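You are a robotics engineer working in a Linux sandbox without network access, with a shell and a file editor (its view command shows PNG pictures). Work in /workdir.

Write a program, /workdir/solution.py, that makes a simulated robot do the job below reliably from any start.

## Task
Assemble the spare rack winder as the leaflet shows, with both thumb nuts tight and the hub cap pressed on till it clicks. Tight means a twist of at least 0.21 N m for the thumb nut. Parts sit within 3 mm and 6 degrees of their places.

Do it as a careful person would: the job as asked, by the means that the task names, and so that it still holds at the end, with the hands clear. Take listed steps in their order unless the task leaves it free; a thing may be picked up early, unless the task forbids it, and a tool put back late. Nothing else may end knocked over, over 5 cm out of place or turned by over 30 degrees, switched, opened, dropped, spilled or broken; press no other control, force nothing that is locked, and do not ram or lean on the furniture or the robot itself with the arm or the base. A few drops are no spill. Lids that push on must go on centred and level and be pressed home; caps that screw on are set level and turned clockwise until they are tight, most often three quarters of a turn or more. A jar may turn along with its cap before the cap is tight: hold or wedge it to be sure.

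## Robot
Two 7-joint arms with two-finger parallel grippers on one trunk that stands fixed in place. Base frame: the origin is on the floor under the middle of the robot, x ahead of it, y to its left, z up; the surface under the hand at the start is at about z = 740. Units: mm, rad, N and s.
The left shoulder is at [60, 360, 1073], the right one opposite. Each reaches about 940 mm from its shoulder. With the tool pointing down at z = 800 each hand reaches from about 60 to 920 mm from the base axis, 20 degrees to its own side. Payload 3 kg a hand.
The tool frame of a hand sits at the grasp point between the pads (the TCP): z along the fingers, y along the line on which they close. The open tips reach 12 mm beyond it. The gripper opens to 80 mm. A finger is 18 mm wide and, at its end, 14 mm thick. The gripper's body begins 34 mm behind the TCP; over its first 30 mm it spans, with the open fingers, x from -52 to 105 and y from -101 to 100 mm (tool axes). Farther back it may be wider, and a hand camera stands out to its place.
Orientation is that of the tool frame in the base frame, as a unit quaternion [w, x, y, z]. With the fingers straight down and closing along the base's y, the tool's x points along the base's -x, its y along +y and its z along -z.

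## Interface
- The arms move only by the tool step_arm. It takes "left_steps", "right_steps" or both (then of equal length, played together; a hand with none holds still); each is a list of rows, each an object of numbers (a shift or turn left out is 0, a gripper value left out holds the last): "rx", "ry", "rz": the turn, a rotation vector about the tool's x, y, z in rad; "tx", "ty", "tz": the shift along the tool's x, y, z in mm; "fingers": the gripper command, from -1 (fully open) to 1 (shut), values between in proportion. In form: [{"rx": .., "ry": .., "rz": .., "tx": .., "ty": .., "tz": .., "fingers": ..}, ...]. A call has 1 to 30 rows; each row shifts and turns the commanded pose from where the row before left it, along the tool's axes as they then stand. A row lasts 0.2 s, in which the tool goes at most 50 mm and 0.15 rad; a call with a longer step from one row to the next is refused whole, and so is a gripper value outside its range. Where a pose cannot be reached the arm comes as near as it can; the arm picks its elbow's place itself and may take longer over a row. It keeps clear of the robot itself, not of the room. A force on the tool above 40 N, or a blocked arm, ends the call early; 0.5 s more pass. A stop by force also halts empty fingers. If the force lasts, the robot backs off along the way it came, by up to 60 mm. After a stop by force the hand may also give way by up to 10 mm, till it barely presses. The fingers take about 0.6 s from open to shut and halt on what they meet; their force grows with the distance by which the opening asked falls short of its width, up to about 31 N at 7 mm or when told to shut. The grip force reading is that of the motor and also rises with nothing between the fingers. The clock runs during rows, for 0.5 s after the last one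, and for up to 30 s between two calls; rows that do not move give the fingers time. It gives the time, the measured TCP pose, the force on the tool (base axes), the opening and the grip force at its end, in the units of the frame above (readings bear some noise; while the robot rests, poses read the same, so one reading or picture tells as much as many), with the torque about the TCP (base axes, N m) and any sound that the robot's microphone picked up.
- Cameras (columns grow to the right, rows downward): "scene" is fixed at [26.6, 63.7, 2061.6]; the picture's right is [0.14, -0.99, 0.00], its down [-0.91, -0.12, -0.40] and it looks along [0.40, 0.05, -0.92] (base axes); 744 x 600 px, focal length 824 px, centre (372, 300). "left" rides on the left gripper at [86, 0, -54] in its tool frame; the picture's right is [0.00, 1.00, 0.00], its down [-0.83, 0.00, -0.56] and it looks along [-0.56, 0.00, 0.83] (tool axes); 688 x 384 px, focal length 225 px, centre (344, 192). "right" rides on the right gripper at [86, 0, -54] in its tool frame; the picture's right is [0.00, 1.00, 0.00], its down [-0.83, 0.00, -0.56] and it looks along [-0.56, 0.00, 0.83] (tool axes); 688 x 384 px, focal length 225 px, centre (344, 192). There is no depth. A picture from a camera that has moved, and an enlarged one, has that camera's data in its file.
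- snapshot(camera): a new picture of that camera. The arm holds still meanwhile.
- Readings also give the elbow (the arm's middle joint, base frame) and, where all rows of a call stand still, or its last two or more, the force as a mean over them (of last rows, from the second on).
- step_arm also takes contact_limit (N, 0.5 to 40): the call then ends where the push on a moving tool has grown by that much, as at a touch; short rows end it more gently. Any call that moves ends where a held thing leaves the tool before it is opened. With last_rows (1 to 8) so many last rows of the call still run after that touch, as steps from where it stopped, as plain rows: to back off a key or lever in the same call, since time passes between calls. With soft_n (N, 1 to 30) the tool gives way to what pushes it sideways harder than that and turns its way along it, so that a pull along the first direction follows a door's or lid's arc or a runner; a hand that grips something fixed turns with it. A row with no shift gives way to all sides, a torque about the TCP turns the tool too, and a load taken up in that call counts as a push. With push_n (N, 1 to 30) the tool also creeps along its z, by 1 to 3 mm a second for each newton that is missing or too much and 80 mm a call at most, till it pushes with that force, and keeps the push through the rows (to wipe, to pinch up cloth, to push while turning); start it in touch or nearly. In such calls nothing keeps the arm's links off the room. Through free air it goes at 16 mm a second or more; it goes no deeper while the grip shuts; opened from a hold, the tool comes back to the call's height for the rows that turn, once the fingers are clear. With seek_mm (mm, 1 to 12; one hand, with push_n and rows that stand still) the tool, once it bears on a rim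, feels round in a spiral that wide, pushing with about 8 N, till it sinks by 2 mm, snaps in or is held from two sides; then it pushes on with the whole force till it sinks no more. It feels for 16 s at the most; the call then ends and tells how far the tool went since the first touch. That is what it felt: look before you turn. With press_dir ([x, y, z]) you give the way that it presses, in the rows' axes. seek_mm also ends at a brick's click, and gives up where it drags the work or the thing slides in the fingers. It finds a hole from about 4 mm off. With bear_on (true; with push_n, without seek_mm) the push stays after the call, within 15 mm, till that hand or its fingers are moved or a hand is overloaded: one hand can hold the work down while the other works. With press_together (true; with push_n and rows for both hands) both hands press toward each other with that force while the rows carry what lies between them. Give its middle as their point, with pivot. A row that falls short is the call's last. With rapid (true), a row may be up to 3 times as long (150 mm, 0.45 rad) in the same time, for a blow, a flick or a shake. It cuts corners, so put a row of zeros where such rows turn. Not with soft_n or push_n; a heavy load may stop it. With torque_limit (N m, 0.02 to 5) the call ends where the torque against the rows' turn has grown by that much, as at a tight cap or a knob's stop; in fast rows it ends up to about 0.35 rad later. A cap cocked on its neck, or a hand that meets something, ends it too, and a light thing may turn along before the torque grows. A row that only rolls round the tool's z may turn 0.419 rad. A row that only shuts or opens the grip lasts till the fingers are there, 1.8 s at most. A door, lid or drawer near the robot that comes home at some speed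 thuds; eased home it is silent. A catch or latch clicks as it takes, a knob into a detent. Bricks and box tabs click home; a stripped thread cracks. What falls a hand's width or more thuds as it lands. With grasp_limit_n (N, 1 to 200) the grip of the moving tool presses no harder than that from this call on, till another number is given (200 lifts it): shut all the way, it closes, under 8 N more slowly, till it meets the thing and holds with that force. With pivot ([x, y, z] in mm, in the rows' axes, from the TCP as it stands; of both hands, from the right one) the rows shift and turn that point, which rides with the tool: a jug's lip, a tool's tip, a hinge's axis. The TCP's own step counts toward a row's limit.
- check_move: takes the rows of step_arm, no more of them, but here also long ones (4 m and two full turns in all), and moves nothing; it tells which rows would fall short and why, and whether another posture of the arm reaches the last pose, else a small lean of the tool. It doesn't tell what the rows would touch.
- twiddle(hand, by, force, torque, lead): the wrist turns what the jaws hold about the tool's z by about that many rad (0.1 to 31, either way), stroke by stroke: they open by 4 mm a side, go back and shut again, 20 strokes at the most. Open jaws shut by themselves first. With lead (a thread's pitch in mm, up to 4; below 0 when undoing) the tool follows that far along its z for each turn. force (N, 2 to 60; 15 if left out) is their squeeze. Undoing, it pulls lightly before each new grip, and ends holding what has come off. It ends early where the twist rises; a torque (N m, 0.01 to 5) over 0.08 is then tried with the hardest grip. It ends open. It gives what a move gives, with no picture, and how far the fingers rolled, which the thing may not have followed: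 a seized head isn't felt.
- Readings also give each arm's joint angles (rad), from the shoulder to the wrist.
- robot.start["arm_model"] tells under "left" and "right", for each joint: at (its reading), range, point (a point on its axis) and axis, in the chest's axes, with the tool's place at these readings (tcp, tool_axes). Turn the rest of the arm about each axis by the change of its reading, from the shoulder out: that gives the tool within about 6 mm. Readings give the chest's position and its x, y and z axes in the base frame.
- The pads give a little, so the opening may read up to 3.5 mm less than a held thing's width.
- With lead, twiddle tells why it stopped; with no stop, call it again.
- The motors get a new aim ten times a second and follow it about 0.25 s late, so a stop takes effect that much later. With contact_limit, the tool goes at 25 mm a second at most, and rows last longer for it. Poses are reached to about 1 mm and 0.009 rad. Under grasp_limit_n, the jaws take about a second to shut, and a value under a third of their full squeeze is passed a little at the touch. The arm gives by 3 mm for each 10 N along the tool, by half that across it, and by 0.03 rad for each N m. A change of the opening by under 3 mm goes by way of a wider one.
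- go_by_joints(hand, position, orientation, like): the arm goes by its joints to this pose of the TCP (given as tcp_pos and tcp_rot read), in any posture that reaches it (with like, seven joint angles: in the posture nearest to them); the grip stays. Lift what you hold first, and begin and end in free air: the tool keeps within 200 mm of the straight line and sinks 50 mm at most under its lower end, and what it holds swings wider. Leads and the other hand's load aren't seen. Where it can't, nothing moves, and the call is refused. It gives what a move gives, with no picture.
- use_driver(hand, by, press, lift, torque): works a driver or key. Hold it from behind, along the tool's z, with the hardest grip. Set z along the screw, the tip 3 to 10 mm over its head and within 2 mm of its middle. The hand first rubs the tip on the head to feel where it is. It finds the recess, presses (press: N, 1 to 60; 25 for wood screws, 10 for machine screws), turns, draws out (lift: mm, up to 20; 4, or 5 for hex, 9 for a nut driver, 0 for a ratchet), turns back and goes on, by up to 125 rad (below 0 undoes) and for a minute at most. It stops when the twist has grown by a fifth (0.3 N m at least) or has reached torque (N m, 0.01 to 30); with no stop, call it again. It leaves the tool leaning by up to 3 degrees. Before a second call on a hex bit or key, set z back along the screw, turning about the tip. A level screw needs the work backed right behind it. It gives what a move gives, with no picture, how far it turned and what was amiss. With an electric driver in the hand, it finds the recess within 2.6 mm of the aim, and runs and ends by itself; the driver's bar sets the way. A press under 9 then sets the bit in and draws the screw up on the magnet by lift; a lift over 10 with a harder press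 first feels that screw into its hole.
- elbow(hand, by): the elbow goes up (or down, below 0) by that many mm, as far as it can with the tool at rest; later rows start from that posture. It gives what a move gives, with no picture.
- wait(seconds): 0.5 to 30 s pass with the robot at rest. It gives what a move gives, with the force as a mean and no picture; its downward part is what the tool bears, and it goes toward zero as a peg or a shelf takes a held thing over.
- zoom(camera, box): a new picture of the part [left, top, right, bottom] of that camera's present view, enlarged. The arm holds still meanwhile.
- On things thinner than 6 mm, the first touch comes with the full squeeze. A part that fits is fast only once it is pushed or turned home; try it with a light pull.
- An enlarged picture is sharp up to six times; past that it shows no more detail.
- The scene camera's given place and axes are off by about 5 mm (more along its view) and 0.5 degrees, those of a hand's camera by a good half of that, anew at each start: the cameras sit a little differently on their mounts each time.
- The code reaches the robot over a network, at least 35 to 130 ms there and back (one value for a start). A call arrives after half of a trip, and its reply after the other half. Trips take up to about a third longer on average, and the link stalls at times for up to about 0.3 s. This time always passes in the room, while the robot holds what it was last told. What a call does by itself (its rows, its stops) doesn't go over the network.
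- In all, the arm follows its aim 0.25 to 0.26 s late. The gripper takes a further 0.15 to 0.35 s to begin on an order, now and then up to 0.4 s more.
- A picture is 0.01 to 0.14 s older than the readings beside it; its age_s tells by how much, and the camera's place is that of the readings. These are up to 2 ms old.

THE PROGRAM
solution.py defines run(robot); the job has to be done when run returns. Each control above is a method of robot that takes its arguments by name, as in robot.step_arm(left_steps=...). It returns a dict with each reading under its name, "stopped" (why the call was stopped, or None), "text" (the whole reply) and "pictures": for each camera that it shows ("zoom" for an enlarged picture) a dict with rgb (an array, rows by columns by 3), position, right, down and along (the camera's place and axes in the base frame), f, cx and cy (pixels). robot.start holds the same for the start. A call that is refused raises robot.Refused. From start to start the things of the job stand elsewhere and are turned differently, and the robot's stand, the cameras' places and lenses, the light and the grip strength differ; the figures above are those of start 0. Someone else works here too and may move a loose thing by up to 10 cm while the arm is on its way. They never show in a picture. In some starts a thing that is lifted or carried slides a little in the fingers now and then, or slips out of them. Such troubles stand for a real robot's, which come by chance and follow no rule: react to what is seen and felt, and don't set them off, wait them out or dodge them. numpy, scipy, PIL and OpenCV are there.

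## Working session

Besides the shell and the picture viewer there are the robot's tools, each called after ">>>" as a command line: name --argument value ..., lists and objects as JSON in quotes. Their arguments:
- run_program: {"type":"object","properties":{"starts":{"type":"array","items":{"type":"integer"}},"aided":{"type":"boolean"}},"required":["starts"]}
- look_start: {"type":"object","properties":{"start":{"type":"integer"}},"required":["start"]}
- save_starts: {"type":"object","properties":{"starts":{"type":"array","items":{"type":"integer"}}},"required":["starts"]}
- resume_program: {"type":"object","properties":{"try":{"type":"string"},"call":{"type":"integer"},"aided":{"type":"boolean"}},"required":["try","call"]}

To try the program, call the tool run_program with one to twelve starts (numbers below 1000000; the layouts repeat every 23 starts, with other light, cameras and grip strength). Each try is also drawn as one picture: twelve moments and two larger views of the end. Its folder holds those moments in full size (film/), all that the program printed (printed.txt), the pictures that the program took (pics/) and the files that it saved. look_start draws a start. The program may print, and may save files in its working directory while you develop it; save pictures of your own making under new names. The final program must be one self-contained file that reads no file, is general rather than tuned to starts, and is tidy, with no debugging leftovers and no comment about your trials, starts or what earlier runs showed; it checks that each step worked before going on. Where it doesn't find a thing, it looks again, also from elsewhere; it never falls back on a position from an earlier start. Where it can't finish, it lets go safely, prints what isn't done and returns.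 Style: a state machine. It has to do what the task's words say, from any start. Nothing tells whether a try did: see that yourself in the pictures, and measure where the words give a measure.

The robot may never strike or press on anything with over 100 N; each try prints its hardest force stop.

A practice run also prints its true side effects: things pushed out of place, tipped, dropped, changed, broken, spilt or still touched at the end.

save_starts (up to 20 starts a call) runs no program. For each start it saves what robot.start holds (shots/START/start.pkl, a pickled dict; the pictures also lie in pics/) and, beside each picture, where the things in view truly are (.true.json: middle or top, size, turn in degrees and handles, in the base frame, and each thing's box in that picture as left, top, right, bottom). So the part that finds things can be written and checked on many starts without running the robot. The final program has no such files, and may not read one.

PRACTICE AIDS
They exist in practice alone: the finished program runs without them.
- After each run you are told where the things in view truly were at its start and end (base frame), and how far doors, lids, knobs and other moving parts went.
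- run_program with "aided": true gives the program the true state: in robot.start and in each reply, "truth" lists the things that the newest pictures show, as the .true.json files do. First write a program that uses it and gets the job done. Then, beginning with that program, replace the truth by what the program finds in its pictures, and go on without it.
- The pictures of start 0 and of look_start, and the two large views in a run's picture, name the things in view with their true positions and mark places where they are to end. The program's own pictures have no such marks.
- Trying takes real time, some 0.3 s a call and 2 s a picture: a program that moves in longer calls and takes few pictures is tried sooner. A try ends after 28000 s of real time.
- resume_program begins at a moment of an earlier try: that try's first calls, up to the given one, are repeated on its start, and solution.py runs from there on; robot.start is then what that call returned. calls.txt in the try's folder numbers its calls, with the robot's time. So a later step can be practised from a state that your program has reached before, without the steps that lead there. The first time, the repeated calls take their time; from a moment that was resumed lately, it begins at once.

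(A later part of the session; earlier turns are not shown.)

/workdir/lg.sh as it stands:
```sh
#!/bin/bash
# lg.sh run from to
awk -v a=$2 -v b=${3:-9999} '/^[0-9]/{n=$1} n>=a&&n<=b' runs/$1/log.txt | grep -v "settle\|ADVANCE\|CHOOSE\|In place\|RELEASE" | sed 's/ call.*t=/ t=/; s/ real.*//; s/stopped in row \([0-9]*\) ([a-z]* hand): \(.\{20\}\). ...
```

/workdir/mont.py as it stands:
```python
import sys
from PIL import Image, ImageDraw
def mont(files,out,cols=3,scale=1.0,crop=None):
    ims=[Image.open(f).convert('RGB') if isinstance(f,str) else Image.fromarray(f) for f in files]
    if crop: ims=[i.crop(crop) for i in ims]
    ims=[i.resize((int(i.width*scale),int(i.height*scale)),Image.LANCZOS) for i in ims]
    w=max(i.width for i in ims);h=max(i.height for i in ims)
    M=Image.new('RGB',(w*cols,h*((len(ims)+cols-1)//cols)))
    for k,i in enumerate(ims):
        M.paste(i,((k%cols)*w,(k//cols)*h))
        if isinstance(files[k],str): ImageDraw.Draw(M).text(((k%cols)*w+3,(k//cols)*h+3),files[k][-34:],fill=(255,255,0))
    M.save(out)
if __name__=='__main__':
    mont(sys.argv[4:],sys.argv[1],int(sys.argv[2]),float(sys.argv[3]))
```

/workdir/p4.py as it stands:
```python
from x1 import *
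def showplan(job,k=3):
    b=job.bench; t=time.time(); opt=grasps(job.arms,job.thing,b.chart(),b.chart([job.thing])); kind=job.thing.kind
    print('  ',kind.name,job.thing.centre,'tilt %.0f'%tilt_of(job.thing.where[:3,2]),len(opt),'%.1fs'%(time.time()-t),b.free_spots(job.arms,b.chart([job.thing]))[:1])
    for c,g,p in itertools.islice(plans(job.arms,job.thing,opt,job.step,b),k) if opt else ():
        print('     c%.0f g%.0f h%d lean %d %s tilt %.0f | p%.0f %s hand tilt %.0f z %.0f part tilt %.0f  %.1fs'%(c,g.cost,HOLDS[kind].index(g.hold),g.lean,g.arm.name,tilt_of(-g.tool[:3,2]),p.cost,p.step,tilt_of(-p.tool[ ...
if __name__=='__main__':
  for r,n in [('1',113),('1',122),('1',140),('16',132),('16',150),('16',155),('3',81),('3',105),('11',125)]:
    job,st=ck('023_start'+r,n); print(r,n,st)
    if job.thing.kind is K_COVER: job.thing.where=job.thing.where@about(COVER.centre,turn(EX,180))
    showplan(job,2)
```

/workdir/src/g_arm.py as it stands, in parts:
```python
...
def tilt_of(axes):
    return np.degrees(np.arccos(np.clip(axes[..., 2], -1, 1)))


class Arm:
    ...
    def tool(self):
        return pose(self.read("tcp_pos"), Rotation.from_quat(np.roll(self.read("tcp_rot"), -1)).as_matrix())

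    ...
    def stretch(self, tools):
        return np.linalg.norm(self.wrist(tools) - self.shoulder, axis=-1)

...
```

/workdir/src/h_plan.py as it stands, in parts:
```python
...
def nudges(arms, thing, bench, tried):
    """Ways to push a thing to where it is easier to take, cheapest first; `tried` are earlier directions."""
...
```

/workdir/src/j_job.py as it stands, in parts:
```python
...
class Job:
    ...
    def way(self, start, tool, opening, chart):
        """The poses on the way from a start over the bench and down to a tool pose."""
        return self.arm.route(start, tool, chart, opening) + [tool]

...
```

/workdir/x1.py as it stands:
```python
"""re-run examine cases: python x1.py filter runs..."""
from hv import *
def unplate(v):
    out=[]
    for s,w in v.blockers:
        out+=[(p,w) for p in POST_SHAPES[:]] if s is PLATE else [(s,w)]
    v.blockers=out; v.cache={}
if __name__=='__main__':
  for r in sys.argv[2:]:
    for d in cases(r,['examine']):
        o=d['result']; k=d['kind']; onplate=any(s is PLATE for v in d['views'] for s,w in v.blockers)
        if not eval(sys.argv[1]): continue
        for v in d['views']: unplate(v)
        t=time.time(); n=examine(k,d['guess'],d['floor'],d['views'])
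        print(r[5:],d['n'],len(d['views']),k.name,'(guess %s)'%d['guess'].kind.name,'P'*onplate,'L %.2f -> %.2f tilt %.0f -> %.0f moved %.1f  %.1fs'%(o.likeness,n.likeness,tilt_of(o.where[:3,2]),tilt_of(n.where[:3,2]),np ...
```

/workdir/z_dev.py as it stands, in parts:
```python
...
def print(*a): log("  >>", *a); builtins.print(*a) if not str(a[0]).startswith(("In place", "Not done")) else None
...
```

View /workdir/v/a.png

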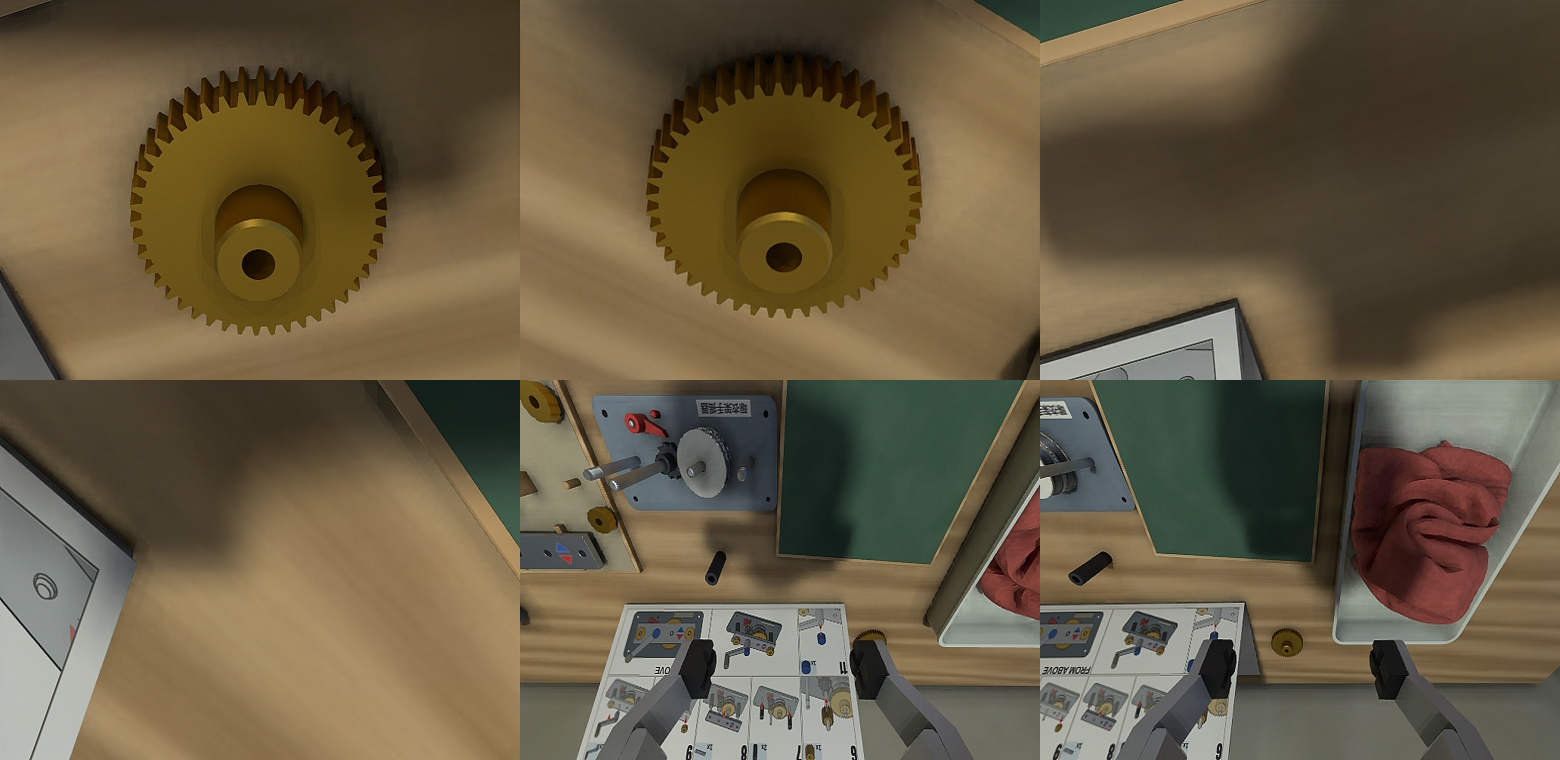

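```bash
cd /workdir && export OMP_NUM_THREADS=1 && cat z_dev.py && cat > t.py <<'E'
from p4 import *
job,st=ck('026_start237',73); b=job.bench; th=job.thing; print(st,th.centre)
N=nudges(job.arms,th,b,[])
for x in N[:4]:
    print('   c%.0f'%x.cost,x.arm.name,x.tool[:3,3].round(),'z',x.tool[:3,2],'y',x.tool[:3,1],'tilt %.0f'%tilt_of(-x.tool[:3,2]),x.way.round(),x.gap,'stretch',x.arm.stretch(x.tool))
job2,st=ck('026_start237',75); print(job2.arm.tool, job2.thing.centre)
E
python t.py
```

```text
# ===== development harness (not part of the final program) =====
import io, os, pickle, time, traceback, zlib, base64, builtins
np.set_printoptions(precision=1, suppress=True, linewidth=200)
class D: calls = 0; pics = 0; job = None; cases = []; n = 0; out = None; t0 = time.time()
def log(*a):
    if D.out is None: D.out = open("log.txt", "w")
    builtins.print(*a, file=D.out); D.out.flush()
def print(*a): log("  >>", *a); builtins.print(*a) if not str(a[0]).startswith(("In place", "Not done")) else None
def show(W): return "%s t%s y%.1f" % (W[:3, 3], np.degrees(W[:2, 2]) if W[2, 2] > 0.95 else "%.0f" % tilt_of(W[:3, 2]), heading(W[:3, 0]))
def hand(a, T): return "%s tilt%.0f tw%.0f st%.0f" % (T[:3, 3].round(), tilt_of(-T[:3, 2]), a.twist(T), a.stretch(T))
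def named():
    g = {k: v for k, v in globals().items() if isinstance(v, (Kind, Shape))}
    g.update({"step%d" % i: s for i, s in enumerate(AGENDA)}); g.update({k + ".plain": v.plain for k, v in list(g.items()) if isinstance(v, Kind) and v.plain is not v.shape})
    g.update({"post%d" % i: s for i, s in enumerate(POST_SHAPES)})
    g.update({"hold.%s.%d" % (k.name, i): h for k, hs in HOLDS.items() for i, h in enumerate(hs)})
    g.update({"state." + s.name: s for s in State}); g.update({"cls." + c.__name__: c for c in (Job, Arm, Bench, Thing, Camera, View, Grasp, Placing, Hold, Trouble, Stuck, Errand)})
    return g
class P(pickle.Pickler):
    def persistent_id(self, o):
        if isinstance(o, Link): return "link"
        return self.ids.get(id(o))
    def reducer_override(self, o):
        if isinstance(o, View): return object.__new__, (View,), {k: ({} if k == "cache" else v) for k, v in o.__dict__.items() if k != "rgb"}
        return NotImplemented
def dumps(o):
    f = io.BytesIO(); p = P(f, 2); p.ids = {id(v): k for k, v in named().items()}; p.dump(o); return zlib.compress(f.getvalue())
def loads(b, link=None):
    u = pickle.Unpickler(io.BytesIO(zlib.decompress(b))); g = named(); g["link"] = link; u.persistent_load = g.__getitem__; return u.load()
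def case(name, **d): D.cases.append((D.n, name, dumps(d)))
def wrap_(owner, name, after):
    old = owner[name] if isinstance(owner, dict) else getattr(owner, name)
    def new(*a, **k):
        t = time.process_time(); r = old(*a, **k); after(r, time.process_time() - t, *a, **k); return r
    owner.__setitem__(name, new) if isinstance(owner, dict) else setattr(owner, name, new)
def install():
    G = globals()
    def called(r, t, link, control, **k):
        D.calls += 1
        D.pics = D.calls
        if control == "step_arm" and D.state is State.TIGHTEN: D.tz.append("%.2f" % D.job.arm.read("wrist_torque")[2])
        if control == "check_move" and "every row is in reach" not in r: log("    check_move:", r["text"][:260].replace("\n", " | "))
        if r.get("stopped"): log("    stop:", str(r["stopped"])[:110], D.job.arm.tool[:3, 3], D.job.arm.read("force"))
        for l in r.get("text", "").split("\n"):
            if l.startswith("heard") or "seek" in l or "felt" in l or "short" in l and control != "check_move": log("    ~", l[:200])
    wrap_(Link, "call", called)
    wrap_(View, "__init__", lambda r, t, v, *a: setattr(v, "n", D.pics))
    def f(r, t, where, views, span=5): log("    plate p%d" % views[0].n, "moved", (r[0] - where)[:2, 3], "yaw %.2f" % heading(r[0][:3, 0]), "m%.2f" % r[1]); case("plate", where=where, views=views, result=r)
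    wrap_(G, "follow_plate", f)
    def f(r, t, thing, view): log("    loose p%d" % view.n, (r.where - thing.where)[:2, 3], "L%.2f" % r.likeness); case("loose", thing=thing, views=[view], result=r)
    wrap_(G, "follow_loose", f)
    def f(r, t, kind, grasp, view):
        views = [view]
        h = inverse(view.tool) @ r.where
        log("    held p%d" % view.n, "d", (h - grasp.held)[:3, 3], "r", np.degrees(to_rotvec(h @ inverse(grasp.held))), "L%.2f op%.1f %.1fs" % (r.likeness, grasp.arm.opening, t)); case("held", kind=kind, grasp=grasp, views=views, result=r)
    wrap_(G, "follow_held", f)
    def f(r, t, step, plate, views): log("    mounted p%d" % views[-1].n, show(inverse(plate) @ r.where), "L%.2f %.1fs" % (r.likeness, t)); case("mounted", step=step, plate=plate, views=views, result=r)
    wrap_(G, "follow_mounted", f)
    def f(r, t, kind, guess, floor, views): log("    examine p%d" % views[-1].n, kind.name, show(r.where), "off %.1f L%.2f %.1fs" % (np.linalg.norm(r.centre - guess.centre), r.likeness, t)); case("examine", kind=kind, guess=guess, floor=floor, views=views, result=r)
    wrap_(G, "examine", f)
    def f(r, t, wanted, scan, taken, known):
        miss = list(wanted); [miss.remove(x.kind) for x in r]
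        log("    found %.0fs" % t, ", ".join("%s %s t%.0f %.2f" % (x.kind.name.split()[-1], x.centre[:2].round().astype(int), tilt_of(x.where[:3, 2]), x.likeness) for x in r), "MISSING", [k.name for k in miss]); case("survey", wanted=wanted, views=scan.views, taken=taken, known=known, result=r)
    wrap_(G, "recognise", f)
    def f(r, t, shape, where, views, reaches): log("    calib", show(r), ["%.2f" % agreement(PLATE, r, [v]) for v in views], [a.camera.mount[:3, 3] for a in D.job.arms])
    wrap_(G, "calibrate", f)
    old_settle = Arm.settle
    def settle(arm, goal):
        c = D.calls; old_settle(arm, goal); log("    settle %d" % (D.calls - c), (goal - arm.tool)[:3, 3], "%.1f" % turn_between(goal, arm.tool))
    Arm.settle = settle
    old = Job.perform
    def perform(job, state):
        D.job = job; D.n += 1
        if state in (State.CHOOSE, State.INSPECT, State.PLAN, State.GRASP, State.CARRY, State.CHECK, State.SURVEY, State.SCREW, State.ALIGN):
            open("ck%03d_%d.bin" % (D.n, D.calls), "wb").write(dumps((job, state)))
        log("%d %s [%s] call %d t=%.0f real %.0f" % (D.n, state.name, job.agenda[0] if job.agenda else "", D.calls, job.link.now["clock"], time.time() - D.t0))
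        if time.time() - D.t0 > D.cap: print("CUT by dev cap"); return State.DONE
        if D.hook: state = D.hook(job, state) or state
        D.state = state; D.tz = []
        nxt = old(job, state); a = job.arm
        if nxt is State.RECOVER and job.trouble is not None and not isinstance(job.trouble, Trouble): log("".join(traceback.format_exception(job.trouble)))
        if D.tz: log("    Tz", *D.tz)
        if state is State.PLAN and nxt is State.GRASP: g = job.grip; log("    grasp", a.name, "c%.0f lean%d op%.0f h%d" % (g.cost, g.lean, g.opening, HOLDS[job.thing.kind].index(g.hold)), hand(a, g.tool), g.entry if g.entry.any() else "")
        if state is State.CARRY and nxt in (State.ALIGN, State.SET_DOWN): p = job.placing; log("    placing c%.0f" % p.cost, hand(a, p.tool), "part", show(p.tool @ job.grip.held))
        if state is State.INSERT: log("    at", show(inverse(job.bench.plate) @ a.tool @ job.grip.held), "F", a.read("force"))
        if state in (State.TIGHTEN, State.PRESS): log("    F", a.read("force"), "Tz %.2f" % a.read("wrist_torque")[2], "fastened", job.step in job.fastened)
        return nxt
    Job.perform = perform
D.hook = None; D.cap = 4200
def run(robot):
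    install()
    try:
        if RESUME:
            link = Link(robot); D.n, D.calls, blob = RESUME[robot.start["clock"]]; job, state = loads(base64.b64decode(blob), link); job.run(state)
        else:
            Job(robot).run()
    except Exception:
        log(traceback.format_exc()); builtins.print(traceback.format_exc()[-900:])
    finally:
        pickle.dump(D.cases, open("cases.pkl", "wb"))
        builtins.print("end: left", len(D.job.agenda), "states", D.n, "calls", D.calls, "real %.0f" % (time.time() - D.t0), "cpu %.0f" % time.process_time())
State.PLAN [918.   381.73 749.24]
   c288 left [922. 389. 779.] z [ 0.64 -0.   -0.77] y [0.38 0.87 0.32] tilt 40 [-30. -52.   0.] 0 stretch 682.3752613592252
   c292 left [938. 393. 774.] z [ 0.64 -0.   -0.77] y [0.38 0.87 0.32] tilt 40 [-42. -25.   0.] 4 stretch 699.5025823776524
   c341 left [925. 382. 777.] z [ 0.47  0.   -0.88] y [-0.88  0.   -0.47] tilt 28 [-40.   0.   0.] 0 stretch 701.9693498460961
   c459 left [868. 353. 761.] z [ 0.47 -0.   -0.88] y [0.44 0.87 0.23] tilt 28 [34. 19.  0.] 4 stretch 649.8849421099214Traceback (most recent call last):
  File "/workdir/t.py", line 6, in <module>
    job2,st=ck('026_start237',75); print(job2.arm.tool, job2.thing.centre)
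                                         ^^^^^^^^^^^^^
  File "/workdir/src/g_arm.py", line 74, in tool
    return pose(self.read("tcp_pos"), Rotation.from_quat(np.roll(self.read("tcp_rot"), -1)).as_matrix())
                ~~~~~~~~~^^^^^^^^^^^
  File "/workdir/src/g_arm.py", line 70, in read
    return np.array(self.link.now[f"{self.name}_{reading}"], float)
                    ^^^^^^^^^^^^^
AttributeError: 'NoneType' object has no attribute 'now'
```

```bash
cd /workdir && grep -l "does not show under the hand\|not where it seemed" runs/0{17,18,20,21,22,26}_*/log.txt | while read f; do echo "== $f"; grep -B3 -A6 "does not show under the hand\|not where it seemed" $f | grep "examine\|>>\|loose" | cut -c1-130; done 2>/dev/null | head -150
```

```text
== runs/018_start2/log.txt
    examine p118 ratchet wheel [618.  -54.2 747.9] t[0.1 0.1] y57.6 off 0.3 L0.49 9.4s
    examine p120 ratchet wheel [618.  -54.2 748. ] t[-0.4  0. ] y57.5 off 0.1 L0.49 11.6s
  >> The ratchet wheel is not where it seemed to be.
    examine p174 ratchet wheel [618.  -54.4 748.4] t[-0.2 -0.2] y27.7 off 0.8 L0.48 8.5s
    examine p176 ratchet wheel [618.1 -54.3 748.4] t[-0.1 -0.3] y27.7 off 0.7 L0.49 12.3s
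  >> The ratchet wheel is not where it seemed to be.
  >> Not done: ratchet wheel on the shaft.
== runs/018_start3/log.txt
    loose p116 [-0.3  0.2] L0.21
  >> The ratchet wheel does not show under the hand.
    examine p120 ratchet wheel [618.   94.9 748.6] t[ 0.5 -0.2] y15.3 off 0.3 L0.48 8.2s
    examine p122 ratchet wheel [618.   94.9 748.5] t[ 0.2 -0. ] y15.2 off 0.3 L0.49 13.4s
  >> The ratchet wheel is not where it seemed to be.
== runs/018_start5/log.txt
    loose p113 [-0.1 -0.1] L0.23
  >> The ratchet wheel does not show under the hand.
    examine p117 ratchet wheel [617.9  45.5 748.5] t[ 0.2 -0.3] y-1.2 off 0.3 L0.49 8.5s
    examine p119 ratchet wheel [618.   45.5 748.6] t[ 0.  -0.3] y-0.9 off 0.4 L0.51 13.6s
    loose p635 [-0.2  0.1] L-0.01
  >> The crank handle does not show under the hand.
    examine p639 crank handle [453.9  71.6 751.2] t91 y-90.4 off 10.8 L0.03 3.2s
  >> The crank handle is not where it seemed to be.
    examine p668 crank handle [366.1 -41.2 750. ] t89 y147.8 off 0.7 L1.01 3.5s
== runs/018_start6/log.txt
    examine p108 ratchet wheel [668.2  95.4 747.6] t[-0.1 -0.2] y7.2 off 1.2 L0.45 9.6s
    examine p110 ratchet wheel [668.1  95.3 748. ] t[ 0.  -0.6] y6.9 off 0.8 L0.45 12.5s
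  >> The ratchet wheel is not where it seemed to be.
    examine p164 ratchet wheel [667.9  95.  748.2] t[-0.1  0.3] y6.9 off 0.6 L0.46 8.1s
    examine p166 ratchet wheel [668.1  94.9 747.9] t[-0.  -0.1] y6.7 off 0.3 L0.46 10.7s
  >> The ratchet wheel is not where it seemed to be.
  >> Not done: ratchet wheel on the shaft.
== runs/020_start12/log.txt
    loose p232 [0.5 0.2] L0.46
  >> The large gear does not show under the hand.
    examine p237 large gear [880.8 455.3 745.8] t[9.1 0. ] y57.5 off 0.2 L0.95 4.8s
    loose p241 [0.6 0.1] L0.47
    loose p266 [0.3 0. ] L0.49
  >> The large gear does not show under the hand.
    examine p271 large gear [881.  454.3 745.4] t[9.  0.1] y57.3 off 0.4 L0.95 3.9s
    loose p275 [0.6 0.1] L0.47
    loose p304 [ 0.3 -0. ] L0.43
  >> The large gear does not show under the hand.
    examine p309 large gear [881.4 454.7 744.9] t[8.8 0.1] y57.3 off 0.6 L0.94 3.5s
    loose p313 [0.2 0. ] L0.50
    loose p339 [ 0.  -0.2] L0.48
  >> The large gear does not show under the hand.
    examine p344 large gear [881.1 454.6 745.5] t[9.1 0.1] y57.4 off 0.6 L0.94 4.9s
    loose p348 [0.6 0.2] L0.46
    loose p374 [0.3 0. ] L0.46
  >> The large gear does not show under the hand.
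    examine p379 large gear [881.2 455.1 745.3] t[8.9 0.2] y57.2 off 0.3 L0.95 4.5s
    loose p383 [ 0.1 -0. ] L0.47
    loose p412 [0.4 0.2] L0.45
  >> The large gear does not show under the hand.
    examine p417 large gear [880.9 454.7 745.5] t[8.9 0.1] y57.2 off 0.4 L0.95 4.7s
    loose p421 [0.6 0. ] L0.47
    loose p451 [0.6 0.2] L0.47
  >> The large gear does not show under the hand.
    examine p456 large gear [881.1 454.9 745.4] t[8.8 0. ] y57.1 off 0.6 L0.94 4.4s
    loose p460 [ 0.5 -0.2] L0.49
    loose p486 [0.6 0.2] L0.48
  >> The large gear does not show under the hand.
  >> Not done: large gear on the axle.
  >> Not done: small gear on the shaft.
  >> Not done: spacer sleeve on the left stud.
  >> Not done: spacer sleeve on the right stud.
== runs/020_start7/log.txt
    loose p57 [ 0.1 -0.4] L0.01
  >> The ratchet wheel does not show under the hand.
    examine p61 ratchet wheel [587.2  16.5 760.6] t90 y-91.3 off 11.1 L0.01 4.5s
  >> The ratchet wheel is not where it seemed to be.
    examine p90 ratchet wheel [560.8 114.2 740.2] t[ 0.1 -0.4] y12.6 off 0.4 L0.96 4.5s
== runs/021_start12/log.txt
    loose p132 [-0.3 -0.3] L-0.02
  >> The wire drum does not show under the hand.
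    examine p136 wire drum [579.4 336.8 757.9] t[-2.  -3.2] y-0.5 off 20.4 L0.02 2.9s
  >> The wire drum is not where it seemed to be.
    examine p166 wire drum [596.9 426.3 740.2] t[-0.1 -0.2] y-1.9 off 0.8 L1.02 3.4s
== runs/021_start13/log.txt
    examine p243 wire drum [491.6 364.  739. ] t[2.1 5.3] y2.5 off 1.8 L0.01 2.9s
  >> The wire drum is not where it seemed to be.
== runs/021_start15/log.txt
    loose p454 [-0.6  0.4] L-0.02
  >> The thumb nut does not show under the hand.
    examine p458 thumb nut [ 454.2 -167.6  778.3] t152 y152.5 off 25.5 L0.01 2.5s
    examine p458 small gear [ 454.4 -173.   750.6] t58 y91.3 off 12.3 L0.01 2.2s
  >> The thumb nut is not where it seemed to be.
    examine p487 thumb nut [ 434.6 -249.   740.7] t[-0.6 -0.5] y91.1 off 0.5 L1.07 2.7s
    examine p487 small gear [ 441.8 -252.4  750.9] t90 y-119.1 off 3.2 L0.51 2.9s
    examine p764 crank handle [578.3 206.3 732.1] t[-13.1   0.7] y-92.2 off 11.2 L0.35 5.9s
    examine p766 crank handle [538.9 134.6 763.9] t98 y89.1 off 20.7 L0.26 8.0s
  >> The crank handle is not where it seemed to be.
  >> Not done: crank handle on the shaft.
  >> Not done: hub cap on the shaft.
== runs/021_start2/log.txt
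    loose p336 [-0.4 -0.1] L0.00
  >> The thumb nut does not show under the hand.
    examine p340 thumb nut [721.5  35.5 753.8] t[10.  -2.5] y-0.2 off 16.8 L0.03 2.4s
    examine p340 small gear [724.1  36.8 756.4] t28 y-48.3 off 20.8 L0.01 2.4s
  >> The thumb nut is not where it seemed to be.
    examine p369 thumb nut [725.1 -25.7 740.4] t[ 0.2 -0. ] y150.0 off 0.5 L1.15 2.4s
    examine p369 small gear [719.7 -36.  748.2] t80 y134.0 off 3.1 L0.48 3.2s
== runs/021_start6/log.txt
    loose p407 [-0.7 -0.5] L0.40
  >> The thumb nut does not show under the hand.
    examine p411 thumb nut [535.9  74.  764.7] t151 y-116.0 off 9.3 L0.51 2.6s
    examine p411 small gear [541.3  79.4 756.6] t92 y-85.5 off 10.4 L0.51 3.1s
    examine p413 thumb nut [525.9  80.6 753.7] t90 y-99.2 off 7.4 L1.15 3.8s
    examine p413 small gear [542.3  79.9 754.2] t88 y-96.6 off 8.6 L0.47 4.5s
== runs/021_start9/log.txt
    loose p199 [0.1 0.2] L-0.00
  >> The small gear does not show under the hand.
    examine p203 small gear [637.  -19.9 769.5] t88 y175.8 off 22.3 L0.06 3.2s
    examine p203 thumb nut [645.1  -7.7 764.4] t82 y-176.9 off 18.7 L0.04 2.0s
  >> The small gear is not where it seemed to be.
    examine p232 small gear [572.2  61.4 740.4] t[-0.2  0.3] y35.8 off 1.3 L1.09 3.6s
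    examine p232 thumb nut [564.6  73.8 757.4] t108 y84.4 off 8.9 L0.42 2.3s
== runs/022_start115/log.txt
    loose p56 [0.1 0. ] L0.01
  >> The ratchet wheel does not show under the hand.
    examine p60 ratchet wheel [477.3 226.4 750.1] t[-1.6 -1.9] y15.6 off 12.8 L0.00 3.9s
  >> The ratchet wheel is not where it seemed to be.
    examine p89 ratchet wheel [505.5 299.  740.4] t[0.1 0.1] y3.1 off 0.7 L0.97 3.2s
== runs/022_start116/log.txt
    loose p161 [0.  0.3] L0.29
  >> The ratchet wheel does not show under the hand.
    examine p165 ratchet wheel [526.9  60.  757.3] t113 y163.8 off 0.5 L0.84 4.3s
    loose p168 [0.3 0.4] L0.26
  >> The ratchet wheel does not show under the hand.
    examine p172 ratchet wheel [526.8  60.  757.6] t114 y163.9 off 0.2 L0.84 4.2s
    loose p175 [-0.   0.4] L0.29
== runs/022_start120/log.txt
    loose p57 [-0.2  0.3] L0.01
  >> The ratchet wheel does not show under the hand.
    examine p61 ratchet wheel [470.3 476.8 769.8] t126 y-88.5 off 8.8 L0.01 3.4s
  >> The ratchet wheel is not where it seemed to be.
    examine p91 ratchet wheel [512.  571.8 740.6] t[-0.1  0.1] y37.2 off 1.5 L1.03 4.1s
== runs/022_start128/log.txt
    loose p82 [0.2 0. ] L-0.00
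  >> The pawl does not show under the hand.
    examine p86 pawl [520.8 259.9 741.7] t[0.3 2.5] y82.1 off 10.9 L0.01 3.3s
  >> The pawl is not where it seemed to be.
    examine p116 pawl [441.6 336.7 740.8] t[ 0.3 -0.2] y-12.4 off 0.3 L1.26 2.5s
== runs/022_start130/log.txt
    loose p411 [-0.7  2.1] L0.08
  >> The thumb nut does not show under the hand.
    examine p415 thumb nut [533.4 -29.1 746.6] t57 y-6.6 off 6.7 L0.28 2.5s
    examine p415 small gear [536.7 -23.7 750.6] t57 y36.4 off 8.7 L0.07 2.7s
  >> The thumb nut is not where it seemed to be.
```

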